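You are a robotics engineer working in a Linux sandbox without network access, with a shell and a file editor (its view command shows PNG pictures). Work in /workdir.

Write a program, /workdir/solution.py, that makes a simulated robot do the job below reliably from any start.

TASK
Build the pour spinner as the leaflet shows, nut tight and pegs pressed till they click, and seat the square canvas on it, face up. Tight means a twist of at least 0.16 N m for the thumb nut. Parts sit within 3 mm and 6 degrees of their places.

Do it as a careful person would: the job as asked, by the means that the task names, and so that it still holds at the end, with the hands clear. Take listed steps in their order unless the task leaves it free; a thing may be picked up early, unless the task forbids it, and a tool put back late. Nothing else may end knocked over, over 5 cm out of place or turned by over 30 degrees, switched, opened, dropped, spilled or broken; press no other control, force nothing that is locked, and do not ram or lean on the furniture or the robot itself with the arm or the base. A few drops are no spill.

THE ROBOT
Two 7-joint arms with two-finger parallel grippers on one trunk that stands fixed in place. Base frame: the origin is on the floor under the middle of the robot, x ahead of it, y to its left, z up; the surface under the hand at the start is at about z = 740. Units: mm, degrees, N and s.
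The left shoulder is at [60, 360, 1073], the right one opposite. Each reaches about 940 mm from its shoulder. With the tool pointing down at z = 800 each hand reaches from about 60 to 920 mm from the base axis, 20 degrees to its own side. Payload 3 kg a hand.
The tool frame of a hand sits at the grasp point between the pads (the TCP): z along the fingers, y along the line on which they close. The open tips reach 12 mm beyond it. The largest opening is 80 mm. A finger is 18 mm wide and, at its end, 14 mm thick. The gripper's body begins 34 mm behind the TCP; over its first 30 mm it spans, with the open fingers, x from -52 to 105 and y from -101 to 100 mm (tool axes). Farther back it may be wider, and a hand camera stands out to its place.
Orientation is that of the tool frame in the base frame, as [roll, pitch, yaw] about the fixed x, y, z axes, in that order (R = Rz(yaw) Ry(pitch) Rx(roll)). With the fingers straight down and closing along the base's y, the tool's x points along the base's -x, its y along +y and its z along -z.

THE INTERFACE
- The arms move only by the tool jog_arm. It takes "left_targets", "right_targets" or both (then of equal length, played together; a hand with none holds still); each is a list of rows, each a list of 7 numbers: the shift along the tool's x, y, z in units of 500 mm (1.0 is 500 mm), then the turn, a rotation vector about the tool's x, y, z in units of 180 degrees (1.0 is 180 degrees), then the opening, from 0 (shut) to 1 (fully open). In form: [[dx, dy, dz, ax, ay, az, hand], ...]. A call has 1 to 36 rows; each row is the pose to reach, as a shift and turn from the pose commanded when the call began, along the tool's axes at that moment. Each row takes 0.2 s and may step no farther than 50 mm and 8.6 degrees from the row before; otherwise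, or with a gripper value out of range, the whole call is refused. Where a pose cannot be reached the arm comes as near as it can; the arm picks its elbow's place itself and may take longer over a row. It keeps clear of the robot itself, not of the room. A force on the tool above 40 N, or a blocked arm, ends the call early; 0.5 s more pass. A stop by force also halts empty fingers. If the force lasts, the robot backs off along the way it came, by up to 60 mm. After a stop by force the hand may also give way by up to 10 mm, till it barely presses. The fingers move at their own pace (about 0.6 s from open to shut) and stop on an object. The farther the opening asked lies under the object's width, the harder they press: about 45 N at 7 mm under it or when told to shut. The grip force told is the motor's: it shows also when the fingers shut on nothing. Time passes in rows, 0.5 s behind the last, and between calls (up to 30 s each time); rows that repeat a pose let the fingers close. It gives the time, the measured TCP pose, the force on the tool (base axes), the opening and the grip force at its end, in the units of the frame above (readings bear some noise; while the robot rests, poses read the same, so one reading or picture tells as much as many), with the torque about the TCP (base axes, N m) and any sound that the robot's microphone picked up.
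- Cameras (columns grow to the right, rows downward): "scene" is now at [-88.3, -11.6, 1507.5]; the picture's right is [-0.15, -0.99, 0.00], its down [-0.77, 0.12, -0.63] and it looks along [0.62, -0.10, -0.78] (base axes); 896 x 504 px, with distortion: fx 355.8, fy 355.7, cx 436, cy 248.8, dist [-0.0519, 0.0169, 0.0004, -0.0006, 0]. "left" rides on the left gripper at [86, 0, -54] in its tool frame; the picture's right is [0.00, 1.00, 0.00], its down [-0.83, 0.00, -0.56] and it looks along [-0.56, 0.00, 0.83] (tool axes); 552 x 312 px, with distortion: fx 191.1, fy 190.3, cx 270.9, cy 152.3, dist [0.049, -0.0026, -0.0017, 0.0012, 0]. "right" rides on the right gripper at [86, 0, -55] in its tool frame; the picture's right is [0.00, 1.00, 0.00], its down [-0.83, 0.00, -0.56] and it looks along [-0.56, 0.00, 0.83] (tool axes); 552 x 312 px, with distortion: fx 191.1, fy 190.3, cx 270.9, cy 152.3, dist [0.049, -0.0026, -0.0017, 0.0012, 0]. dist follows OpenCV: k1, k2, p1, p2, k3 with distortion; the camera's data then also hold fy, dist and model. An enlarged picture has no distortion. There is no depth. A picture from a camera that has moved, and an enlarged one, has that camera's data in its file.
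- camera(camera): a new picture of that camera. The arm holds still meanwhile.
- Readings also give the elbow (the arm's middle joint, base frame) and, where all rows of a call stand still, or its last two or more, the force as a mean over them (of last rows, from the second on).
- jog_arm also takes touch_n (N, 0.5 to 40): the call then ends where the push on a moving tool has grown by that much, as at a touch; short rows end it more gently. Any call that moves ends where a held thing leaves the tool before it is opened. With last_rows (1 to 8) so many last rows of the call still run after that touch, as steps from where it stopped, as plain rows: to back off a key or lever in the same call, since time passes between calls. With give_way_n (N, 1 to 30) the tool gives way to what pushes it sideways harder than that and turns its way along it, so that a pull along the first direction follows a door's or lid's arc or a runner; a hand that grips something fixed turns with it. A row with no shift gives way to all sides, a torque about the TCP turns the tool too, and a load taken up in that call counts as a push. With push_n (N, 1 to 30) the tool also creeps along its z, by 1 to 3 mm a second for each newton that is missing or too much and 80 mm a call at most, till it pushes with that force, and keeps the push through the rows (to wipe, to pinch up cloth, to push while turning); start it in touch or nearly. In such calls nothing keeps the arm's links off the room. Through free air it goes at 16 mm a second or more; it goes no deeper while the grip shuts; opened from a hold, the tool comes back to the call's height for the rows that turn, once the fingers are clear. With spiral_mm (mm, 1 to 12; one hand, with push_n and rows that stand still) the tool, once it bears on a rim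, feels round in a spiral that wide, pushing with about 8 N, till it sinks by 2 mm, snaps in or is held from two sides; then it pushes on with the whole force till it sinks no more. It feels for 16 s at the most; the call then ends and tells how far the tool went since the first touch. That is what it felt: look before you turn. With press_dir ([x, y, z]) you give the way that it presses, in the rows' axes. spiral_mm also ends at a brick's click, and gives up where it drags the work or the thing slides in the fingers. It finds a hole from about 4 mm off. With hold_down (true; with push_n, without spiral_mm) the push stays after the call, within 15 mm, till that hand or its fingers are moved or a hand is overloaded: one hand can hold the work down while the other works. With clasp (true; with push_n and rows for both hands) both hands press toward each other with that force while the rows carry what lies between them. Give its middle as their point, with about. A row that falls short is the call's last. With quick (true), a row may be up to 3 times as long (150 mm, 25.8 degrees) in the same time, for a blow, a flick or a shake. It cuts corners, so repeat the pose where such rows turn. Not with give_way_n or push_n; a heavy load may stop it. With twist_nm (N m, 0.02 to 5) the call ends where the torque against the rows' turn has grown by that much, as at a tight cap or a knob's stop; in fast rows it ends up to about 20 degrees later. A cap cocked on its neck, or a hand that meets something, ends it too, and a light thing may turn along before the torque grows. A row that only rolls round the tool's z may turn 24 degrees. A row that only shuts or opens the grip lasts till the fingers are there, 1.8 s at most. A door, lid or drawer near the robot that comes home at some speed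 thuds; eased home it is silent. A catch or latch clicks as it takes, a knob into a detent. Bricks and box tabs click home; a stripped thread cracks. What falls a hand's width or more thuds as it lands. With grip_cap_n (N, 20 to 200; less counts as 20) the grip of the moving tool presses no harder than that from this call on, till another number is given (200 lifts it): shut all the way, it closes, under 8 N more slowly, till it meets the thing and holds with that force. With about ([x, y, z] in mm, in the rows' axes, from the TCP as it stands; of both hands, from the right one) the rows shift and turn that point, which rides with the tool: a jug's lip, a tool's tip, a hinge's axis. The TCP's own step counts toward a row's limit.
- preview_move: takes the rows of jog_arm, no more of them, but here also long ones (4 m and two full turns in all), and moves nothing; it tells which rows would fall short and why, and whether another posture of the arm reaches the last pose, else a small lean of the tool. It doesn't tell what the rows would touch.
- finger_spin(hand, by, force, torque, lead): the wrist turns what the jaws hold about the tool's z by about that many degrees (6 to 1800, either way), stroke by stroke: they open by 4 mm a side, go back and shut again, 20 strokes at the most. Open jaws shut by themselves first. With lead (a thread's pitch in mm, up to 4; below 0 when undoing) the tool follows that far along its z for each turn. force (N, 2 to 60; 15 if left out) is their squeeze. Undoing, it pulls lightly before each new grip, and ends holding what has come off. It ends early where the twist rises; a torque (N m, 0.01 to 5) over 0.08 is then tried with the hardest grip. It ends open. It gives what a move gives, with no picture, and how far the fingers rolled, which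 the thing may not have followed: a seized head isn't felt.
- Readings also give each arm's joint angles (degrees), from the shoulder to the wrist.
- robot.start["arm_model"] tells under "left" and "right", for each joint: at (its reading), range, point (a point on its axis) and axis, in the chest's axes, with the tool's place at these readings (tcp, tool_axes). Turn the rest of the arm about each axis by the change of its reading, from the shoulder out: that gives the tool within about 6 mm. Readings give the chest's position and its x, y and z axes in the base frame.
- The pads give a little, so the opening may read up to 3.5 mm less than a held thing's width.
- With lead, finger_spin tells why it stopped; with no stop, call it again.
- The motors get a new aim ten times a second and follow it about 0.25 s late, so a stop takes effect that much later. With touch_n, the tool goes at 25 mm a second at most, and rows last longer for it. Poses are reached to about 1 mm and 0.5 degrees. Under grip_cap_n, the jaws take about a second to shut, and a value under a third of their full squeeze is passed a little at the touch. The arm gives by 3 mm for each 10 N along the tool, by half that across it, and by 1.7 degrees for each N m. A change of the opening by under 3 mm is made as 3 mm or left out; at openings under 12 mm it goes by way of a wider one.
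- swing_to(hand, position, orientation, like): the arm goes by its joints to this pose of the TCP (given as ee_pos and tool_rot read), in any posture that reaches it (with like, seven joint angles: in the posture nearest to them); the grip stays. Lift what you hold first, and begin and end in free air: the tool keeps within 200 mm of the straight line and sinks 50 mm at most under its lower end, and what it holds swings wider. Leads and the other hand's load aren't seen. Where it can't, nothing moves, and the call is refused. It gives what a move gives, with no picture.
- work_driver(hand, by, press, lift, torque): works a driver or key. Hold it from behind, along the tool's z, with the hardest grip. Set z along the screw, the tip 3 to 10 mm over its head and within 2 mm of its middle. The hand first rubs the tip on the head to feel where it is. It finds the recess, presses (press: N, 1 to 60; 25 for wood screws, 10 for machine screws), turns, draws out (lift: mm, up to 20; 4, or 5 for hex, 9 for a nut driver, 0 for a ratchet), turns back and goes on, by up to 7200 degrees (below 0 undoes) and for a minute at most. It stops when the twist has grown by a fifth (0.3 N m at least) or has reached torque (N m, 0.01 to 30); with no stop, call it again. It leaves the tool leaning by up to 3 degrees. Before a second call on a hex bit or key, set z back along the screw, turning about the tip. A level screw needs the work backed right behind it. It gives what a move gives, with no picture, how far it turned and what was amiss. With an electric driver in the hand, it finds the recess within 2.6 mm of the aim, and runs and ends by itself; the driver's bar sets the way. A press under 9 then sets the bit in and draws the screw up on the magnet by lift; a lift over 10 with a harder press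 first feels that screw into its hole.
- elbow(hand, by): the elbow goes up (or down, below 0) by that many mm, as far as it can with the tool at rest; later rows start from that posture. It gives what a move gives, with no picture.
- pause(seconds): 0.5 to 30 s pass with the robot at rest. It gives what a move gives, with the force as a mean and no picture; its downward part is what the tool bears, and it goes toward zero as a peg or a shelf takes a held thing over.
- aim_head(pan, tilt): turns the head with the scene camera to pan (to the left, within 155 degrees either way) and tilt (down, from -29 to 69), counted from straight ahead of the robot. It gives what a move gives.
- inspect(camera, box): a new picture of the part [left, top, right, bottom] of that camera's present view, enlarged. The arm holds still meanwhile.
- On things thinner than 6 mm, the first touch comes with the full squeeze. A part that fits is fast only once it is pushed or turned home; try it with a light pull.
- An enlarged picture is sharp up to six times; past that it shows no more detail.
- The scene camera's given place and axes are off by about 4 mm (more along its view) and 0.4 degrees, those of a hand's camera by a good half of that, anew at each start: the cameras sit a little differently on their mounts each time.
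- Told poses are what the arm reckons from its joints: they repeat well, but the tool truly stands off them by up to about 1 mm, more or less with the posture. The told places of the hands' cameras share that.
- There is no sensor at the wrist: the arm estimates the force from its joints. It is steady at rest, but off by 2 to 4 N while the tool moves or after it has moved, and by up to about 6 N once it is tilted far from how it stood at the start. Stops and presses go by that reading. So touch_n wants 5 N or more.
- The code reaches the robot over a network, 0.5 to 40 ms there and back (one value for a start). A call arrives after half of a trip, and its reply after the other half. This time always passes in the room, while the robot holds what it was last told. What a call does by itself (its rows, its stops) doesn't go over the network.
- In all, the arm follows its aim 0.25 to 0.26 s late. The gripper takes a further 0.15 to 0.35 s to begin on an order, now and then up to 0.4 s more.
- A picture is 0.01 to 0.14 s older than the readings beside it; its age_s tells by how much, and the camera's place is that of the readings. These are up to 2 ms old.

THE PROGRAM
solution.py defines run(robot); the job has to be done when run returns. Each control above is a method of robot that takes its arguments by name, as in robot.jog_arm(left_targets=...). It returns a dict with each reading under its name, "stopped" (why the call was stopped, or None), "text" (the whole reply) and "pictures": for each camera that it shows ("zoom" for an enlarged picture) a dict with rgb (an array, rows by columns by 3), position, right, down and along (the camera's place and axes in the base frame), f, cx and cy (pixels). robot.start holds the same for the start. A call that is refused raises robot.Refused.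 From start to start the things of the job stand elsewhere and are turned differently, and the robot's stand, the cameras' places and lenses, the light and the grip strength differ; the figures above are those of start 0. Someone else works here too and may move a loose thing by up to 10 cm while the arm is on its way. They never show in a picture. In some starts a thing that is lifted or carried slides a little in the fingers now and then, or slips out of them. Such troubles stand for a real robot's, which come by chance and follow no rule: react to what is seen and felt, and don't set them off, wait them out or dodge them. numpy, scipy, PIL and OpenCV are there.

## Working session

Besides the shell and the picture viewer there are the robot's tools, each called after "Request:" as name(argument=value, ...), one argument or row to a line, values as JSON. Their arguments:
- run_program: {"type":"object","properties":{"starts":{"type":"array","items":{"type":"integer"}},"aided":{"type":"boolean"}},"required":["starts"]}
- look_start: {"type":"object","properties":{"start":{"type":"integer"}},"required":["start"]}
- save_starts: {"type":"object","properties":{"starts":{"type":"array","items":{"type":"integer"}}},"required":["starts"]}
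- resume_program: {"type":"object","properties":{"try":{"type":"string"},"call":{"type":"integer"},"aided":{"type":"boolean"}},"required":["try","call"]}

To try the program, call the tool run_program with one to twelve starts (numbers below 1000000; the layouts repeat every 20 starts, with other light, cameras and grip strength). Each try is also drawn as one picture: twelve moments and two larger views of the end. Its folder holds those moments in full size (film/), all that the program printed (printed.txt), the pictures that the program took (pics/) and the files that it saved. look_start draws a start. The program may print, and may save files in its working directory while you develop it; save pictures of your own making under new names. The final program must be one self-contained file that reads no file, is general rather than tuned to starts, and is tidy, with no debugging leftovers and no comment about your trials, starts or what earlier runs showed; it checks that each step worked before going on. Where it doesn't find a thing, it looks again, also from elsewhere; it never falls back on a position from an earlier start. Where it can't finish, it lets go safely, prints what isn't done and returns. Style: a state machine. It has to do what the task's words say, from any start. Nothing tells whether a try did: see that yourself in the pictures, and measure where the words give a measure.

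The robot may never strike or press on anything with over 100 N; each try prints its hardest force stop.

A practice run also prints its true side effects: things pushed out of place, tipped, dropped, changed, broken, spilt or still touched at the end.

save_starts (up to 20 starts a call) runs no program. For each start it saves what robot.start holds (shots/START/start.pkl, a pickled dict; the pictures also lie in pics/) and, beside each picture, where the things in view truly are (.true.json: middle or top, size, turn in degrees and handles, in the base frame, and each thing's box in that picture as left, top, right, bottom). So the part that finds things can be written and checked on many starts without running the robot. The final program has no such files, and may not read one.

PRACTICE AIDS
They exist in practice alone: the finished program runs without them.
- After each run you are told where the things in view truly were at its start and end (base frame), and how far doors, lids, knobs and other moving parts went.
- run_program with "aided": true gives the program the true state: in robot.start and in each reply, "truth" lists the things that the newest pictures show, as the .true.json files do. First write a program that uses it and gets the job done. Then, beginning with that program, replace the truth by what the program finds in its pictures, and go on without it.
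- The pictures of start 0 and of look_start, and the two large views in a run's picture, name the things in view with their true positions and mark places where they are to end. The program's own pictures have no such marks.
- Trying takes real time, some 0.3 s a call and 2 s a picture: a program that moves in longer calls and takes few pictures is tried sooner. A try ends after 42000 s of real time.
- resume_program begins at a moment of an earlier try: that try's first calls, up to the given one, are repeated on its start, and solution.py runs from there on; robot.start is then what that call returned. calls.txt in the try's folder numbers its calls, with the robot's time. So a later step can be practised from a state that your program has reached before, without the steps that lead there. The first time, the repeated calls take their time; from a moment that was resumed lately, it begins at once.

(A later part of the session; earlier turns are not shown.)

```bash
cd /workdir && cat src/70_job.py
```

```text
# ------------------------------------------------------------------ the job

PALM_DEPTH, SAME_GRASP = 34.0, 20.0
NUT_TORQUES = (0.27, 0.27, 0.27, 0.24, 0.22, 0.2, 0.2, 0.2)
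GRIPPED_PRESS, FULL_PRESS, ROUND_SPIKE = 22, 33, 13.0
AIM_SPREAD = (0, 0, 0.4, -0.4, 0, 0.8, -0.8)
MOVES_PER_STEP = 120


class State(Enum):
    SURVEY = auto()
    NEXT_STEP = auto()
    APPROACH = auto()
    GRASP = auto()
    SET_DOWN = auto()
    OFFER = auto()
    INSERT = auto()
    SCREW_DOWN = auto()
    PRESS_HOME = auto()
    LIFT_OFF = auto()
    LET_GO = auto()
    CHECK = auto()
    REFASTEN = auto()
    TAKE_CANVAS = auto()
    SEAT_CANVAS = auto()
    CHECK_CANVAS = auto()
    RECOVER = auto()
    REVIEW = auto()
    SEARCH = auto()
    EXAMINE = auto()
    MAKE_ROOM = auto()
    FINISH = auto()
    DONE = auto()


class Builder(Worker):
    """The state machine. Each state is the method of the same name, and returns the state to go on with."""

    def __init__(self, robot):
        super().__init__(robot)
        self.plan = self.trouble = None
        self.moves, self.misses, self.fastened = 0, 0, False
        self.shifted, self.clues, self.failed_grasps = [], [], []

    def run(self, state=State.SURVEY):
        while state is not State.DONE:
            self.moves += 1
            if self.moves > MOVES_PER_STEP:
                state = State.FINISH
            try:
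                state = getattr(self, state.name.lower())()
            except (Trouble, self.robot.Refused) as trouble:
                self.trouble, state = trouble, State.RECOVER

    # -------------------------------------------------------------- taking a part

    def survey(self):
        for arm in self.arms:
            arm.move(arm.aim.at_height(arm.parking.p[2]), arm.parking)
        for pan in (None, -25, 10):
            if pan is not None:
                self.robot.aim_head(pan=pan, tilt=48)
            seen = find_flat(self.head.look_wide(), "base", BENCH_GUESS)
            if seen.score > 0.7:
                break
        else:
            raise Trouble("the base is not to be seen")
        views = self.overlook(seen.pose.p)
        self.bench = Bench(level(refine(SHAPES["base"], seen.pose, views[-1:], ROUND_ON_SUPPORT, reach=20).pose.p))
        base = level(self.measure_base())
        self.head.agree(level(seen.pose.p), base)
        self.bench = bench = Bench(base)
        self.park()
        views.insert(0, self.work_area())
        heights = carve_heights(views, bench.z)
        leaflet = refine(SHAPES["leaflet"], find_leaflet(heights, base).pose, views, ON_SUPPORT, reach=10).pose
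        canvas = find_flat(views[0], "canvas", bench.z + REST_TOP).pose
        canvas = refine(SHAPES["canvas"], canvas, views, ON_SUPPORT, reach=6).pose
        bench.leaflet, bench.rest = Thing("leaflet", leaflet), Thing("rest", canvas.at_height(bench.z))
        bench.loose.append(Thing("canvas", canvas))
        self.take_stock(views)
        bench.set_clutter(heights)
        return State.NEXT_STEP

    def in_the_way(self):
        """Small parts that the finished cross would keep the hand from."""
        base = self.bench.base.pose.p
        cross = [Thing("blue arm", level(base + UP * SEATS["canvas"], yaw)) for yaw in (45, -45)]
        return [part for part in self.bench.loose
                if part.kind in FASTENERS and part not in self.shifted and norm(part.middle - base) < 215
                and all(cost > 1 for cost, *_ in Planner(self.bench, part, self.fitter, cross).grasps())]

    def choose(self, part):
        """Plans a grasp. It favours the one that the hand hovers over, and shuns those that were tried in vain."""
        def dislike(grasp):
            elsewhere = max(grasp.raised(HOVER).gap(self.arm.aim)) > SAME_GRASP
            return 4 * elsewhere + 8 * sum(max(grasp.gap(tried)) < SAME_GRASP for tried in self.failed_grasps)

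        shift = part.stray or part.kind != STEPS[self.step]
        return Planner(self.bench, part, self.fitter).plan(self.arms, shift, dislike)

    def next_step(self):
        if self.step == len(STEPS):
            return State.FINISH
        kind = STEPS[self.step]
        parts = (kind == "blue arm" and self.in_the_way()) or self.bench.stock(kind)
        if not parts:
            return State.SEARCH
        if kind == "canvas":
            self.part = parts[0]
            return State.TAKE_CANVAS

        def effort(part):
            plan = self.choose(part)
            return (not part.stray, part.pose.tilt > 4, plan.cost) if plan else (math.inf,)

        self.part = min(parts, key=effort)
        return State.APPROACH

    def approach(self):
        """Hovers over the part and looks at it again, for it may have been moved."""
        part = self.part
        self.plan = first = self.choose(part)
        if first is None:
            return State.MAKE_ROOM if part.stray else self.doubt(part)
        self.use(first.arm)
        self.travel(first.grasp.backed(first.tuck).raised(HOVER), first.width + JAW_PLAY)
        view = self.look_at(part.corners, 18)
        something_there = colour_share([view], part.kind, part.pose) > 0.4
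        if part.stray:
            return State.GRASP
        pose = self.locate(part, view)
        if pose is None and something_there:
            return self.doubt(part)
        if pose is None:
            self.empty_places.append(part.middle)
            return State.SEARCH
        part.pose = pose
        self.plan = self.choose(part)
        if self.plan and self.plan.arm is self.arm and max(self.plan.grasp.gap(first.grasp)) < SAME_GRASP:
            return State.GRASP
        self.failed_grasps.append(first.grasp)
        return State.APPROACH

    def grasp(self):
        arm, part, grasp, width = self.arm, self.part, self.plan.grasp, self.plan.width
        entry = grasp.backed(self.plan.tuck)
        self.failed_grasps.append(grasp)
        arm.opening = min(width + JAW_PLAY, WIDE_OPEN)
        arm.move(entry.raised(HOVER), entry.raised(32), step=15)
        if arm.feel(entry, grasp, step=3 if part.stray else 5, force=8) > 3 + 2 * part.stray:
            raise Trouble("the fingers met something on their way down")
        arm.grip(*((width / 3, width + 8) if part.stray else (width - 5, width + 3)))
        self.failed_grasps.pop()
        self.grip, self.fastened = Pose(arm.pose.p, grasp.R).inv() @ part.pose, False
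        if not part.stray:
            self.withdraw()
        elif not self.ease_up(HOVER, self.plan.tuck):
            raise Trouble(f"the {part.kind} is caught")
        return State.OFFER if self.plan.release is None else State.SET_DOWN

    def set_down(self):
        """Sets the held part down in the open, as upright as can be, or lays the canvas back on its rest."""
        arm, part, bench = self.arm, self.part, self.bench
        if part.kind == "canvas":
            self.lay_canvas(edges_of(bench.rest.pose.raised(REST_TOP)), bench.rest.corners, bench.terrain(part))
            return State.NEXT_STEP
        _, release = Planner(bench, part, self.fitter).release(arm, arm.joints, arm.aim, self.grip, round(arm.width))
        if release is None:
            raise Trouble("there is no room to set the part down")
        self.travel(release.raised(26))
        arm.feel(release, step=3)
        part.pose, part.stray = arm.pose @ self.grip, False
        arm.open(round(arm.width) + 2 * JAW_PLAY, rows=3)
        if part.pose.tilt < 35:
            part.pose = level(part.pose.p, part.pose.yaw).at_height(bench.z)
        self.withdraw()
        self.shifted.append(part)
        return State.NEXT_STEP if part.corners[:, 2].min() < bench.z + 10 else State.SEARCH

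    # -------------------------------------------------------------- fitting it

    @property
    def pin_top(self):
        return SEATS["peg"] + STUD_HEIGHT if self.part.kind == "peg" else SPINDLE_TOP

    def offer(self):
        """Holds the part over its pin, and measures both."""
        kind, taken = self.part.kind, self.grip
        if kind in ("peg", *ARMS):
            self.seat = self.free_seats(kind)[0]
            self.travel(self.holding_at(self.pin_top + 22) @ Pose((0, 45 * (kind == "blue arm"), 0)))
            self.look_at_cross()
        self.seat = self.free_seats(kind)[0]
        self.travel(self.holding_at(self.pin_top + 22))
        held = (self.arm.pose @ self.grip)(self.part.shape.corners.clip(-35, 35))
        view = self.arm.look_at(np.vstack([held, self.seat.at_height(self.bench.z + SPINDLE_SHOULDER).p]), 14)
        if not self.measure_grip(view) or taken.gap(self.grip)[1] > (4 if kind in FASTENERS else 12):
            return State.SET_DOWN
        if kind in FASTENERS and not self.measure_pin(view) and kind == "peg":
            return self.missed()
        return State.INSERT

    def missed(self):
        self.misses += 1
        if self.misses % 4 == 0:
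            raise Trouble(f"the {self.part.kind} does not find its pin")
        return State.OFFER

    def insert(self):
        """Leads the part onto its pin. The palm keeps the ring from being led home; it slides the last bit."""
        arm, kind = self.arm, self.part.kind
        aside = Pose((AIM_SPREAD[self.misses % len(AIM_SPREAD)], 0, 0))
        arm.home_in(self.holding_at(self.pin_top + 1.2) @ aside, self.grip.p, 0.25 if kind in FASTENERS else 0.45)
        arm.heard = ""
        depth = max(SEATS[kind] - 1, SPINDLE_TOP + 2.5 - PALM_DEPTH - self.grip.p[2])
        self.lower_to(depth)
        if kind == "peg":
            return State.PRESS_HOME
        entered = SPINDLE_TOP - 2 if kind == "nut" else depth + 3.5
        for radius in (2.5, 2.5, 3.5, 2.5):
            if self.height_held() > entered:
                arm.rub(radius)
                self.lower_to(depth)
        if self.height_held() > entered:
            return State.LIFT_OFF
        return State.SCREW_DOWN if kind == "nut" else State.LET_GO

    def screw_down(self):
        """The nut is tight when the twist rises at the thread's end. An earlier rise has to come twice in a row."""
        turned, rose_before = 0.0, False
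        for torque in NUT_TORQUES:
            rolled, rose = self.arm.spin(1800, force=15, torque=torque)
            turned += rolled
            if self.height_held() < SEATS["nut"] - 6:
                break
            if rose and (rose_before or turned > THREAD_DEGREES):
                self.fastened = True
                return State.LET_GO
            rose_before = rose
        raise Trouble("the nut did not come tight")

    def press_home(self):
        """Pushes the peg till it is heard to snap in. The cross tips a little, and the hand leans with it."""
        arm, axis, start = self.arm, self.bench.base.pose.p, self.arm.aim
        lean = turn(2.0 * unit(np.cross(UP, self.seat.p - axis)))
        limit = GRIPPED_PRESS if arm.held_width else FULL_PRESS
        arm.jog([start.turned(lean, self.seat.p).raised(-3)] * 2)
        for _ in range(14):
            snapped = "snap" in arm.heard
            arm.jog([arm.aim.raised(-depth) for depth in (1, 2, 2.5 + 1.5 * snapped)])
            beside_hole = arm.force[2] > 9 and self.height_held() > SEATS["peg"] + 1.5
            if snapped or beside_hole or arm.stopped or norm(arm.force) > limit:
                break
        arm.follow([start], 3)
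        self.fastened = "snap" in arm.heard
        if not self.fastened:
            return State.LIFT_OFF if beside_hole and arm.held_width else State.LET_GO
        arm.follow([self.holding_at(SEATS["peg"])], 2)
        self.swing(-wrap(bearing(self.seat.p - axis) - 45, 90))
        return State.LET_GO

    def lift_off(self):
        """Takes the part back up, to aim anew. One that holds on to its pin is left there."""
        self.arm.jog([self.arm.aim.raised(3)])
        if not self.ease_up(self.pin_top + 8 - self.height_held()):
            self.arm.jog([self.arm.aim.raised(-4)])
            return State.LET_GO
        self.arm.settle()
        return self.missed()

    def let_go(self):
        self.part.pose = self.arm.pose @ self.grip
        self.arm.open(WIDTHS[self.part.kind] + JAW_PLAY)
        self.withdraw(self.bench.z + 135 - self.arm.aim.p[2])
        self.arm.settle()
        return State.CHECK

    def check(self):
        """Looks whether the part sits on its pin, and how high. The spinner may have swung meanwhile."""
        part, axis = self.part, self.bench.base.pose.p
        seat = level(self.seat.p, part.pose.yaw)
        view = self.look_at(seat(part.shape.corners), 12)
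        guesses = [seat.turned(turn(UP * swung), axis).raised(rise)
                   for rise, swung in product(range(0, 16, 3), (0, -2, 2, -4, 4, -6, 6))]
        fit = refine_any(part.shape, guesses, [view], ON_PIN, enough=0.7)
        if part.kind == "peg" and fit.score > 0.5:
            self.follow_swing(wrap(bearing(fit.pose.p - axis) - bearing(seat.p - axis)))
        offset = fit.pose.p - self.seat.p
        if fit.score < 0.5 or norm(offset[:2]) > 4 or colour_share([view], part.kind, fit.pose) < 0.5:
            raise Trouble(f"the {part.kind} does not sit on its pin")
        part.pose, home = level(fit.pose.p, fit.pose.yaw), offset[2] < 3
        if part.kind in FASTENERS and not (home and self.fastened):
            return State.REFASTEN
        if not home:
            part.stray = True
            return State.APPROACH
        part.pose = level(self.seat.p, fit.pose.yaw)
        return self.step_done()

    def refasten(self):
        """Returns to a part that is on its pin but not fast: round the nut, or onto the shoulder of the peg."""
        arm, is_nut, height = self.arm, self.part.kind == "nut", self.part.pose.p[2] - self.bench.z
        self.seat = level(self.part.pose.p, self.seat.yaw).at_height(self.seat.p[2])
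        self.grip = Pose(UP * (FINGERTIP + (2 if is_nut else PEG_BODY)), fingers_down(0)).inv()
        self.travel(self.holding_at(height + 25), WIDTHS["nut"] + JAW_PLAY if is_nut else ROUND_SPIKE)
        arm.home_in(self.holding_at(height + 14), self.grip.p, 0.45)
        arm.heard = ""
        self.lower_to(height if is_nut else SEATS["peg"] - 1)
        if is_nut and self.fastened:
            arm.spin(-720, force=30)
        return State.SCREW_DOWN if is_nut else State.PRESS_HOME

    def step_done(self):
        self.bench.loose.remove(self.part)
        self.bench.fitted.append(self.part)
        self.step, self.moves, self.misses, self.fastened = self.step + 1, 0, 0, False
        self.empty_places, self.failed_grasps = [], []
        return State.NEXT_STEP

    # -------------------------------------------------------------- the canvas

    def take_canvas(self):
        """A canvas that has strayed from its rest is laid back on it first, so that the cross can be seen."""
        arm, bench, canvas = self.fitter, self.bench, self.part
        self.use(arm)
        if not canvas.stray:
            self.measure_spinner()
            if abs(wrap(self.drift(), 90)) > 5:
                self.turn_cross(-wrap(self.drift(), 90))
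                return State.TAKE_CANVAS
            self.measure_canvas(canvas, ON_SUPPORT)
        options = [Scoop(cost + abs(along - 9) / 5 + flip / 15 + 4 * slant, frame, edge_hold(along, flip), slant)
                   for cost, frame in edges_of(canvas.pose)
                   for along, flip, slant in product((9, -9, 22, -22, 36, -36, 62, -62), (0, 180), (0, 0.8))]
        self.plan = way = plan_scoop(arm, options, (canvas if canvas.stray else bench.rest).corners, bench.terrain(canvas))
        off_centre = not canvas.stray and norm((canvas.pose.p - bench.rest.pose.p)[:2]) > 12
        if way is None or (way.cost > DETOUR_COST and off_centre and canvas not in self.shifted):
            return State.MAKE_ROOM
        self.travel(way.beside.raised(30), WIDE_OPEN)
        if not canvas.stray:
            self.calibrate_head()
        if arm.feel(way.beside, way.under, step=5, force=10) > 3 or arm.feel(way.pinch, step=5, force=12) > 3:
            raise Trouble("the hand met something at the canvas")
        arm.jog([arm.aim] * 8, np.linspace(WIDE_OPEN, CANVAS_THICKNESS + 2, 8))
        arm.grip(CANVAS_THICKNESS - 5, CANVAS_THICKNESS + 3)
        self.grip = way.hold.inv()
        if canvas.corners[:, 2].min() < bench.z + REST_TOP - 8:
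            arm.feel(arm.aim.backed(30), step=5, force=10)
        self.withdraw(30)
        return State.SET_DOWN if canvas.stray or abs(way.hold.p[1]) > 40 else State.SEAT_CANVAS

    def lay_canvas(self, places, support, terrain):
        """Lays the canvas down, far side first, in the handiest of several poses, or else back where it was."""
        arm, canvas, hold = self.arm, self.part, self.plan.hold
        way = plan_scoop(arm, [Scoop(cost, frame, hold) for cost, frame in places], support, terrain) or self.plan
        tipped = way.pinch @ hold.inv()
        self.travel(tipped.raised(22) @ self.grip.inv())
        canvas.pose = arm.pose @ self.grip
        views = [arm.look_wide(), self.head.look_at(canvas.corners, 25)]
        guesses = [arm.pose @ Pose(UP * out, turn((0, twist, 0))) @ self.grip
                   for twist, out in product((0, -4, 4, -8, 8, -14, 14), (4, 10))]
        fit = refine_any(canvas.shape, guesses, views, (9, 1.5, 9, 2, 9, 1), axes=arm.pose.R, reach=6)
        self.grip = arm.pose.inv() @ fit.pose
        pinch = tipped @ self.grip.inv()
        arm.move(pinch.raised(13), step=8)
        arm.settle()
        arm.feel(pinch.raised(11), pinch, step=2, force=5)
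        arm.open(WIDE_OPEN, rows=10)
        canvas.pose, canvas.stray = way.canvas, False
        arm.feel(way.under, way.beside, step=5, force=10)
        self.withdraw(40)

    def seat_canvas(self):
        self.seat = self.free_seats("canvas")[0]
        pegs = shape_of(thing for thing in self.bench.fitted if thing.kind == "peg")
        self.lay_canvas([(0, self.seat)], pegs.corners, self.bench.ground(self.part))
        return State.CHECK_CANVAS

    def check_canvas(self):
        """The canvas lies level and low enough only with all four pegs in the corners of its frame."""
        self.measure_canvas(self.part, ANYWHERE)
        if norm(self.part.pose.p - self.seat.p) < 3 and self.part.pose.tilt < 1.5:
            return self.step_done()
        self.part.stray = True
        return State.TAKE_CANVAS

    # -------------------------------------------------------------- setbacks and the end

    def free_hand(self):
        """Opens the hand and draws it back along its fingers, if there is room for that, then up."""
        arm = self.arm
        at_canvas = isinstance(self.plan, Scoop) and arm.aim.tilt < 170
        arm.open(WIDE_OPEN if at_canvas else round(arm.width) + 4 + JAW_PLAY * bool(arm.held_width))
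        arm.settle()
        if self.bench.terrain(self.part).lift(arm.aim.backed(33)(hand_cloud(round(arm.width))), 0) < 3:
            arm.feel(arm.aim.backed(33), step=5, force=12)
        self.withdraw(max(0.0, self.bench.z + 135 - arm.aim.p[2]))

    def recover(self):
        if self.bench is None or self.bench.rest is None:
            return State.SURVEY
        if self.arm.held_width and self.ease_up(20):
            self.set_down()
        else:
            self.free_hand()
        return State.REVIEW

    def review(self):
        """After a setback, neither the spinner nor the part need be where they were."""
        if STEPS[self.step:] == ("canvas",):
            self.bench.loose.clear()
            return State.SEARCH
        self.measure_spinner()
        return self.doubt(self.part) if self.part in self.bench.loose and self.bench.rides(self.part) else State.SEARCH

    def doubt(self, part):
        self.bench.loose.remove(part)
        self.clues = [part]
        return State.EXAMINE

    def search(self):
        """Looks with the head, then with both hands, and at last for a part's colour and in the hidden corners."""
        bench, base = self.bench, self.bench.base.pose.p
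        self.withdraw(max(0.0, bench.z + 220 - self.arm.aim.p[2]))
        self.park()
        views = [self.work_area()]
        self.take_stock(views)
        if self.missing():
            views += self.overlook(base)
            self.take_stock(views)
        if not self.missing():
            return State.NEXT_STEP
        kind = self.missing()[0]
        bulk = Bulk(views, kind, max(shades(kind)[:2]), bench.lookalikes(kind), base + AREA_START, base + AREA_END, 6)
        nooks = [self.free_seats(kind)[0].p] + [base + 70 * heading(yaw) + UP * 20 for yaw in range(0, 360, 90)]
        nooks += [bench.rest.pose(80 * heading(yaw) + UP * 12) for yaw in range(0, 360, 60)]
        self.clues = [Thing(kind, Pose(place - SHAPES[kind].middle))
                      for place in bulk.clumps(bench.vacant)[:4] + nooks if self.worth_a_look(place)]
        if self.clues:
            return State.EXAMINE
        self.trouble = f"a {kind} is not to be found"
        self.moves += MOVES_PER_STEP // 3
        self.empty_places.clear()
        return State.NEXT_STEP

    def examine(self):
        """Looks from all sides at a place where a part may lie askew."""
        bench, clue = self.bench, self.clues.pop(0)
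        views = self.look_round(clue.middle, clue.shape.radius)
        kind, fit = clue.kind, views and self.identify(clue, views)
        if not views or fit.score < (0.5 if kind in GREY_KINDS else 0.42):
            self.empty_places.append(clue.middle)
            return State.EXAMINE if self.clues else State.SEARCH
        self.part = part = Thing(kind, fit.pose, stray=True)
        bench.loose.append(part)
        if kind in ("ring", "canvas") and part.pose.tilt > 90:
            part.pose = part.pose.turned(turn(180 * part.pose.R[:, 0]), part.middle)
        for seat in self.free_seats(kind) if kind == STEPS[self.step] else []:
            if norm((part.pose.p - seat.p)[:2]) < 4 and abs(part.pose.p[2] - seat.p[2]) < 15 and part.pose.tilt < 8:
                return self.check_again(seat)
        if kind == "canvas":
            part.stray = part.pose.tilt > 2 or abs(part.pose.p[2] - bench.z - REST_TOP) > 3
            for view in views:
                view.cover = shape_of([part])
            with suppress(Trouble):
                self.measure_cross(views)
        return State.NEXT_STEP

    def check_again(self, seat):
        self.seat = seat
        if self.part.kind == "canvas":
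            return State.CHECK_CANVAS
        self.use(self.fitter)
        self.travel(Pose(seat.p, fingers_down(seat.yaw)).at_height(self.bench.z + 135))
        return State.CHECK

    def pushes(self):
        """What to push, by which bearings and lengths, to free the part. A canvas over it goes aside first."""
        part, rest = self.part, self.bench.rest.pose
        home = (rest.p - part.middle) * (1, 1, 0)
        if part.kind == "canvas":
            yield part, bearing(home) + vec(0, -20, 20), [norm(home)]
            return
        for canvas in self.bench.stock("canvas"):
            way = rest.R[:, 1] * np.sign(home @ rest.R[:, 1])
            length = REST_HALF_WIDTH - 10 - (canvas.pose.p - rest.p) @ way
            if length > 6 and np.abs(canvas.pose.inv()(part.middle)).max() < CANVAS_HALF + 25:
                yield canvas, [bearing(way)], [length]
        yield part, rest.yaw + np.arange(0, 360, 22.5), (50, 110)

    def make_room(self):
        """For a part that the hand cannot get round: turns the cross, or pushes the part or the canvas away."""
        bench, offset = self.bench, self.part.middle - self.bench.base.pose.p
        if bench.cross and norm(offset[:2]) < 150:
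            angle = wrap(bearing(offset) - bench.cross[0].pose.yaw - 45, 90)
            if abs(angle) > 8 and offset[2] < SEATS["blue arm"]:
                self.turn_cross(angle)
                return State.NEXT_STEP
        for thing, yaws, lengths in self.pushes():
            if stroke := Planner(bench, thing, self.fitter).stroke(self.arms, yaws, lengths):
                self.push(thing, stroke)
                if thing is not self.part:
                    self.measure_canvas(thing, ON_SUPPORT)
                return self.doubt(self.part)
        self.trouble = f"the hand cannot get at a {self.part.kind}"
        self.shifted.append(self.part)
        self.moves += MOVES_PER_STEP // 4
        return State.SEARCH if self.part.kind == STEPS[self.step] else State.NEXT_STEP

    def finish(self):
        if self.step < len(STEPS):
            print(f"Not fitted: {', '.join(STEPS[self.step:])}. Last trouble: {self.trouble}.")
        for last_move in (self.put_back, self.lower_and_open, self.park) if self.bench else ():
            with suppress(Trouble, self.robot.Refused):
                last_move()
        return State.DONE

    def put_back(self):
        if self.arm.held_width:
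            self.recover()

    def lower_and_open(self):
        if self.arm.held_width:
            self.arm.feel(self.arm.aim.at_height(self.bench.z))
            self.free_hand()


def run(robot):
    Builder(robot).run()
```

```bash
cd /workdir && cat src/65_work.py
```

```text
# ------------------------------------------------------------------ moving about and measuring

STEPS = ("ring", "hub", "blue arm", "orange arm", "nut", "peg", "peg", "peg", "peg", "canvas")
FASTENERS = ("nut", "peg")

# The hand's yaw for fitting each part, which lays the cross out as the leaflet shows it.
FITTING_YAWS = {"ring": 45, "hub": 45, "blue arm": -45, "orange arm": 45, "nut": 135}


def convincing(kind, fit):
    return fit.score > (0.7 if kind in ("hub", "canvas") else 0.75)


def overhead(point):
    """The hand's pose for a picture of something large from above."""
    return Pose(point + (-25, 0, 130), fingers_down(0) @ turn((0, 15, 0)))


class Worker:
    """The robot at its bench. The right arm fits the parts, the left one fetches what the right cannot take.

    Only one arm works at a time. Part is the thing being worked on, grip its pose in the
    tool frame and seat the pose in which it belongs.
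    """

    def __init__(self, robot):
        self.robot = robot
        self.head, self.fitter, self.helper = Head(robot), Arm(robot, "right"), Arm(robot, "left")
        self.arms, self.arm = (self.fitter, self.helper), self.fitter
        self.bench = self.part = self.grip = self.seat = None
        self.step = 0
        self.empty_places = []

    def travel(self, goal, opening=None):
        """Takes the working arm to a pose, over all that stands on the bench."""
        arm = self.arm
        arm.opening = arm.opening if opening is None else min(opening, WIDE_OPEN)
        body = hand_cloud(round(max(arm.width, arm.opening)))
        if arm.held_width:
            body = np.vstack([body, self.grip(self.part.shape.cloud)])
        terrain = self.bench.terrain(self.part if arm.held_width else None)
        path = arm.chain.sweep(arm.aim, goal, 22 if arm.held_width else 36)
        needed = vec(*(pose.p[2] + max(0.0, terrain.lift(pose(body), 22) + 14) for pose in path))
        needed = np.max([needed, np.append(needed[1:], 0), np.append(0, needed[:-1])], axis=0)
        heights = np.minimum(np.maximum.accumulate(needed), np.maximum.accumulate(needed[::-1])[::-1])
        arm.move(*map(Pose.at_height, path, heights), goal, step=28 if arm.held_width else 45)
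        arm.settle()

    def park(self):
        self.travel(self.arm.parking)
        self.arm.straighten()

    def use(self, arm):
        if arm is not self.arm:
            self.park()
            self.arm = arm

    def withdraw(self, height=HOVER):
        self.arm.move(self.arm.aim.raised(height), step=20)

    def ease_up(self, height, tuck=0):
        """Lifts a part that may be caught on something. Tells whether it came free."""
        out = self.arm.aim.backed(tuck)
        return self.arm.feel(out, out.raised(height), step=2.5, force=9) < 3

    def push(self, thing, stroke):
        entry = stroke.start.backed(stroke.tuck)
        self.use(stroke.arm)
        self.travel(entry.raised(30), 0)
        self.arm.feel(entry, stroke.start, stroke.end, step=4, force=8)
        thing.pose = thing.pose.shifted((self.arm.pose.p - stroke.start.p) * (0.9, 0.9, 0))
        self.ease_up(HOVER, stroke.tuck)

    def swing(self, degrees):
        """Leads the cross round with the hand."""
        axis, start = self.bench.base.pose.p, self.arm.aim
        angles = np.linspace(0, degrees, 2 + int(abs(degrees) / 1.5))
        self.arm.follow([start.turned(turn(UP * angle), axis) for angle in angles[1:]], 4)
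        self.follow_swing(degrees)

    def follow_swing(self, degrees):
        self.bench.spin(degrees)
        self.seat = self.seat.turned(turn(UP * degrees), self.bench.base.pose.p)

    def turn_cross(self, degrees):
        """Sets the fingers astride an arm of the cross and turns it."""
        self.use(self.fitter)
        arm, axis = self.arm, self.bench.base.pose.p
        easy = arm.chain.easy_yaw(axis) - degrees / 2
        yaw = easy + wrap(self.bench.cross[0].pose.yaw - easy, 180)
        astride = Pose(axis + UP * SEATS["nut"] - 55 * heading(yaw), fingers_down(yaw))
        self.travel(astride.raised(35), WIDTHS["blue arm"] + JAW_PLAY)
        if arm.feel(astride, step=4) > 3:
            raise Trouble("the fingers met something at the cross")
        arm.jog([arm.aim] * 4, WIDTHS["blue arm"] + np.linspace(JAW_PLAY, 2.5, 4))
        self.swing(degrees)
        arm.settle()
        self.withdraw()

    def drift(self):
        """How far the fitted parts have turned from where the leaflet shows them."""
        return next((wrap(thing.pose.yaw - FITTING_YAWS[kind], period) for kind, period in (("blue arm", 180), ("hub", 90))
                     for thing in self.bench.fitted if thing.kind == kind), 0)

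    def free_seats(self, kind):
        """Where a part of a kind can go, turned as the hand is to hold it."""
        axis, drift = self.bench.base.pose.p + UP * SEATS[kind], self.drift()
        if kind == "canvas":
            return [level(axis, 90 + wrap(drift, 90))]
        if kind != "peg":
            return [level(axis, FITTING_YAWS[kind] + (kind != "nut") * drift)]
        studs = [level(axis + STUD_REACH * heading(yaw + drift), wrap(yaw + drift - 90, 180) + 90)
                 for yaw in (45, 135, 225, 315)]
        return [stud for stud in studs if all(norm(stud.p - thing.pose.p) > 20 for thing in self.bench.fitted)]

    def holding_at(self, height):
        """The hand's pose that holds the part square over its seat, with its underside at a height over the bench."""
        tool = self.seat.at_height(self.bench.z + height) @ self.grip.inv()
        spin = wrap(self.seat.yaw - hand_yaw(tool))
        if self.part.kind in ("hub", *ARMS):
            spin = 90 * round(spin / 90)
        return tool.turned(turn(UP * spin), self.seat.p)

    def height_held(self):
        return (self.arm.pose @ self.grip).p[2] - self.bench.z

    def lower_to(self, height):
        """Lowers the held part till its underside is at a height or it meets something."""
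        self.arm.feel(self.arm.aim.raised(height - self.height_held()), step=2.5)
        self.part.pose = self.arm.pose @ self.grip

    # -------------------------------------------------------------- looking

    def look_at(self, points, margin):
        """An enlarged picture by the working hand, which knows what the fitted parts hide."""
        view = self.arm.look_at(points, margin)
        view.cover.add(shape_of(self.bench.fitted), Pose(), edges=False)
        return view

    def viewpoints(self, point, radius):
        """Hand poses with a free sight of a place, from the sides that the arm can get to; low if need be."""
        arm, bench, terrain = self.arm, self.bench, self.bench.terrain()
        things = shape_of(bench.fixtures + bench.fitted + bench.loose)
        for yaw in arm.chain.easy_yaw(point) + np.linspace(-140, 140, 9):
            for away, height in ((0.7 * radius, 60 + radius), (50, 35), (100, 35)):
                pose = Pose(point + UP * height - away * heading(yaw), fingers_down(yaw))
                pose = pose.raised(max(0.0, terrain.lift(pose(hand_cloud(WIDE_OPEN)), 22) + 14))
                eye = (pose @ arm.mount).p
                hidden = things.hides((point + radius * unit(eye - point))[None], eye)[0]
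                if not hidden and reach_cost(arm, arm.joints, pose, terrain)[1] is not None:
                    yield pose
                    break

    def look_round(self, point, radius):
        """Up to five enlarged pictures of a place, by the nearer hand."""
        self.use(min(self.arms, key=lambda arm: norm(arm.chain.shoulder - point) + 40 * (arm is self.helper)))
        poses, views = list(self.viewpoints(point, radius)), []
        for pose in poses[::1 + len(poses) // 6]:
            self.travel(pose, WIDE_OPEN)
            views.append(self.look_at(point + radius * vec(*product((-0.7, 0.7), repeat=3)), 35))
            views[-1].cover.add(shape_of(self.bench.loose), Pose(), edges=False)
        return views

    def vantages(self, base):
        """High places from which the hands overlook the bench."""
        places = ((self.helper, -120, 330, 0), (self.helper, 40, 260, -60), (self.fitter, -60, -250, 0),
                  (self.fitter, -20, 0, 20))
        for arm, ahead, left, yaw in places:
            out = (base + (ahead, left, 0) - arm.chain.shoulder) * (1, 1, 0)
            place = arm.chain.shoulder + unit(out) * min(norm(out), 680)
            yield arm, Pose(place, fingers_down(yaw) @ turn((0, 20, 0))).at_height(base[2] + 320)

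    def overlook(self, base):
        """From parking: wide pictures by both hands. The fitter stays over the base."""
        views = []
        for arm, pose in self.vantages(base):
            if arm is not self.arm:
                self.arm.move(self.arm.parking)
                self.arm = arm
            arm.opening = WIDE_OPEN / 2
            arm.move(pose)
            arm.settle()
            if not arm.calibrated:
                arm.calibrate()
            views.append(arm.look_wide())
        return views

    def work_area(self):
        corners = product((AREA_START[0], AREA_END[0]), (-430, AREA_END[1]), [0])
        return self.head.look_at(self.bench.base.pose(list(corners)), 0)

    def worth_a_look(self, place):
        return all(norm((place - empty)[:2]) > 15 for empty in self.empty_places)

    def missing(self):
        return [kind for kind, count in Counter(STEPS[self.step:]).items() if len(self.bench.stock(kind)) < count]

    def take_stock(self, views):
        """Lists the parts on the bare bench anew; later pictures make up for what the first does not show."""
        def wanted(place):
            return place[0] < farthest and self.worth_a_look(place) and not lookalikes.hides(place[None], view.pose.p)[0]

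        bench, farthest = self.bench, self.bench.base.pose.p[0] + AREA_END[0]
        bench.loose = bench.stock("canvas")
        for view, kind in product(views, Counter(STEPS[self.step:-1])):
            lookalikes = bench.lookalikes(kind)
            for fit in find_parts(view, kind, bench.z, wanted) if kind in self.missing() else []:
                part = Thing(kind, fit.pose)
                if kind in self.missing() and bench.vacant((part.corners + part.middle) / 2).mean() > 0.9:
                    bench.loose.append(part)

    def locate(self, part, view):
        """The exact pose of a part that should lie on the bare bench under the hand, or None."""
        seen = find_parts(view, part.kind, self.bench.z, lambda place: norm(place - part.middle) < 25)
        guesses = [fit.pose for fit in seen] + around(part.pose, 6)
        fit = refine_any(part.shape, guesses, [view], ON_SUPPORT, reach=4)
        return fit.pose if fit.score > max(0.66, 1.5 - colour_share([view], part.kind, fit.pose)) else None

    def identify(self, clue, views):
        """The best fit of a suspected part, however it lies, in pictures from all round it."""
        bench, kind, shape, place, reach = self.bench, clue.kind, clue.shape, clue.middle, clue.shape.radius + 45
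        fits = [refine(shape, clue.pose, views, ANYWHERE)]
        fits += [refine(shape, Pose(seat.p, R), views, ON_PIN)
                 for seat in self.free_seats(kind) if norm(seat.p - place) < reach for R in resting_turns(kind)[0]]
        fits += [refine(shape, fit.pose, views, ANYWHERE) for view in views for fit in find_parts(
            view, kind, bench.z, lambda spot: norm(spot - place) < 45 and bench.vacant(spot[None])[0])]
        for shade in shades(kind)[-2:]:
            bulk = Bulk(views, kind, shade, bench.lookalikes(kind), vec(*place[:2] - reach, bench.z - 3), place + reach,
                        2 + shape.radius / 50)
            fits += map(bulk.fit, bulk.clumps(bench.vacant)[:2])
        return best_fit(fit for fit in fits if colour_share(views, kind, fit.pose) > 0.5)

    def measure_base(self):
        base, views = self.bench.base, []
        pose = base.pose
        for yaw in (0, 90):
            self.travel(Pose(pose.p + UP * 130, fingers_down(yaw)))
            views.append(self.look_at(pose(base.shape.corners), 10))
            pose = refine(base.shape, pose, views, ROUND_ON_SUPPORT, reach=6).pose
            views.append(self.look_at(pose([UP * 60, UP * SPINDLE_TOP]), 12))
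        fit = refine(base.shape, pose, views, UNTURNED)
        if fit.score < 0.5:
            raise Trouble("the base does not show clearly")
        return fit.pose.p

    def measure_cross(self, views):
        """Follows the fitted parts round, as far as they have turned on the spindle.

        Their edges tell the turn but for quarter turns, which their colours decide.
        """
        fitted, axis = self.bench.fitted, self.bench.base.pose
        rotor = shape_of(fitted, axis)

        def likeness(yaw):
            return sum(np.sum(2 * colour_hits(view, thing.kind, thing.pose.turned(turn(UP * yaw), axis.p)) - 1)
                       for view, thing in product(views, fitted) if thing.kind not in GREY_KINDS) - abs(wrap(yaw)) / 6

        guesses = [level(axis.p, yaw) for yaw in sorted(range(-44, 45, 4), key=abs)]
        fit = refine_any(rotor, guesses, views, ON_PIN, enough=0.6, reach=4)
        yaw = max((fit.pose.yaw + quarter for quarter in (0, 90, -90, 180)), key=likeness)
        fit = refine_any(rotor, around(level(axis.p, yaw), 3), views, (3, 3, 0.1, 0.3, 0.3, 10))
        if fit.score < 0.45:
            raise Trouble("the spinner does not show clearly")
        self.bench.spin(fit.pose.yaw)
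        middle = fit.pose(UP * SEATS["peg"])
        if norm((middle - axis.p)[:2]) > 1.8:
            self.bench.move_base(middle)

    def look_at_cross(self):
        view = self.arm.look_at(shape_of(self.bench.fitted).corners, 25)
        if self.arm.held_width:
            view.cover.add(self.part.shape, self.arm.pose @ self.grip, edges=False)
        self.measure_cross([view])

    def measure_spinner(self):
        """With an empty hand: sees whether the base has been shifted, and how the cross is turned."""
        self.use(self.fitter)
        bench, base = self.bench, self.bench.base
        self.travel(overhead(base.pose.p + UP * 50), WIDE_OPEN)
        guesses = around(base.pose, 8) + [find_flat(self.arm.look_wide(), "base", bench.z).pose]
        fit = refine_any(base.shape, guesses, [self.arm.look_at(base.corners, 40)], ROUND_ON_SUPPORT, reach=6)
        shifted = norm(fit.pose.p - base.pose.p) > 2.5
        if shifted:
            bench.move_base(fit.pose.p)
        if len(bench.fitted) > 1:
            self.look_at_cross()
        if shifted:
            bench.move_base(self.measure_base())

    def calibrate_head(self):
        axis = self.bench.base.pose
        rotor = shape_of(self.bench.fitted, axis)
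        view = self.head.look_at(axis(rotor.corners), 15)
        fit = refine_any(rotor, around(axis, 2.5), [view], (20, 20, 5, 0.01, 0.01, 20), reach=2)
        if fit.score > 0.35:
            self.head.agree(fit.pose, axis)

    def measure_grip(self, view):
        """Sees how the part sits in the fingers now, for it may have slid. Tells whether it shows clearly."""
        tool, shape = self.arm.pose, self.part.shape
        fit = refine(shape, tool @ self.grip, [view], (5, 0.5, 0.05, 0.05, 0.05, 0.3), tool.R)
        if fit.score < 0.85:
            guesses = [tool @ Pose((along, 0, down), turn((0, pitch, 0))) @ self.grip
                       for along, down, pitch in product((-6, 0, 6), (0, 2.5, 5), (-12, 0, 12))]
            slid = refine_any(shape, guesses, [view], (9, 0.5, 9, 0.3, 15, 0.3), axes=tool.R)
            fit = slid if slid.score > fit.score + 0.08 else fit
        self.grip = tool.inv() @ fit.pose
        view.cover.add(shape, fit.pose, edges=False)
        return convincing(self.part.kind, fit)

    def measure_pin(self, view):
        """Moves the seat onto the spindle or stud as it shows beside the held part. Tells whether it does."""
        carriers = self.bench.cross if self.part.kind == "peg" else [self.bench.base]
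        carrier = min(carriers, key=lambda thing: abs(thing.pose.inv()(self.seat.p)[1]))
        view.cover.add(shape_of(thing for thing in self.bench.fitted if thing is not carrier), Pose(), edges=False)
        fit = refine_any(carrier.shape, around(carrier.pose, 2.5), [view], (2, 2, 0.02, 0.02, 0.02, 1.5), reach=2)
        if fit.score > 0.6:
            self.seat = fit.pose @ carrier.pose.inv() @ self.seat
        return fit.score > 0.6

    def measure_canvas(self, canvas, freedom):
        self.use(self.fitter)
        self.travel(overhead(canvas.middle), WIDE_OPEN)
        view = self.arm.look_at(canvas.corners, 20)
        fit = refine_any(canvas.shape, around(canvas.pose, 10), [view], freedom, enough=0.8, reach=8)
        if not convincing("canvas", fit):
            raise Trouble("the canvas is not where it was")
        canvas.pose = fit.pose
```

```bash
cd /workdir && cat dev/build.py && cat dev/under.py && ls runs | tail -30
```

```text
"""build.py [final | RUN CALL [STATE]] [+extra.py]"""
import sys, glob, pickle, base64
args=[a for a in sys.argv[1:] if not a.startswith('+')]; extra=[a[1:] for a in sys.argv[1:] if a.startswith('+')]
src=''.join(open(f).read() for f in sorted(glob.glob('/workdir/src/*.py')))
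if args!=['final']:
    src+=open('/workdir/dev/hooks.py').read()+open('/workdir/dev/hooks2.py').read()
    if args:
        cks=[]
        with open(glob.glob(f'/workdir/runs/{args[0]}*/ck.pkl')[0],'rb') as f:
            while True:
                try: cks.append(pickle.load(f))
                except EOFError: break
        n,name,blob=[c for c in cks if c[0]==int(args[1]) and (len(args)<3 or c[1]==args[2])][0]
        src+=f'\n_RESUME = ({n}, {name!r}, {base64.b64encode(blob)!r})\n'; print('resume at',n,name,len(blob))
    for e in extra: src+=open(e).read()
compile(src,'solution.py','exec'); open('/workdir/solution.py','w').write(src)

_SHOW, _ABORT = 3, 14
def _before(b, state):
    rng = np.random.default_rng(int(np.asarray(b.robot.start['pictures']['scene']['rgb']).sum()))
    trigger, done = rng.choice([2, 5]), []
    next0 = Builder.next_step
    def sabotage():
        B = b.bench
        b.part = part = min(B.stock('peg'), key=lambda p: (b.choose(p) or (1e9,))[0])
        st = State.APPROACH
        while st in (State.APPROACH, State.GRASP): st = getattr(b, st.name.lower())()
        if st is not State.SET_DOWN: return st
        done.append(1); arm = b.arm; T = B.terrain(part)
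        side = rng.choice([-1, 1, 1])
        for _ in range(1500):
            spot = B.rest.pose((rng.uniform(-85, 85), side * rng.uniform(108, 125), 0))
            tool = Pose(UP * (B.z + 16), fingers_down(rng.uniform(0, 360)))
            tool = tool.raised(max(0, B.z + .5 - (tool @ b.grip)(part.shape.corners)[:, 2].min()))
            tool = tool.shifted((spot - (tool @ b.grip)(part.shape.middle)) * (1, 1, 0))
            if T.crowding(tool(hand_cloud(36))) < 10 and reach_cost(arm, arm.joints, tool, T)[0] < 3 and norm(spot - B.base.pose.p) > 95: break
        else: return st
        b.travel(tool.raised(40)); arm.feel(tool); part.pose = arm.pose @ b.grip; arm.open(34, rows=3); b.withdraw()
        for length in range(60, 8, -4):
            s = Planner(B, part, b.fitter).stroke(b.arms, [bearing(-side * B.rest.pose.R[:, 1]) + d for d in (0, 25, -25)], [length])
            if s: break
        if s:
            b.use(s.arm); e = s.start.backed(s.tuck); b.travel(e.raised(30), 0); b.arm.feel(e, s.start); b.arm.feel(s.end, step=5, force=8); b.ease_up(HOVER, s.tuck)
        log('SABOTAGED')
        return State.SEARCH
    def next_step(self):
        if self.step == trigger and not done and self.bench.stock('peg'): return sabotage()
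        return next0(self)
    Builder.next_step = next_step
    return state
023_start67
023_start68
023_start69
023_start80
023_start81
024_start66
025_start100
025_start101
025_start102
025_start103
025_start82
025_start83
025_start84
025_start85
025_start86
025_start87
025_start88
025_start89
026_start102
026_start104
026_start105
026_start106
026_start107
026_start108
026_start109
026_start120
026_start121
026_start122
026_start123
026_start124
```

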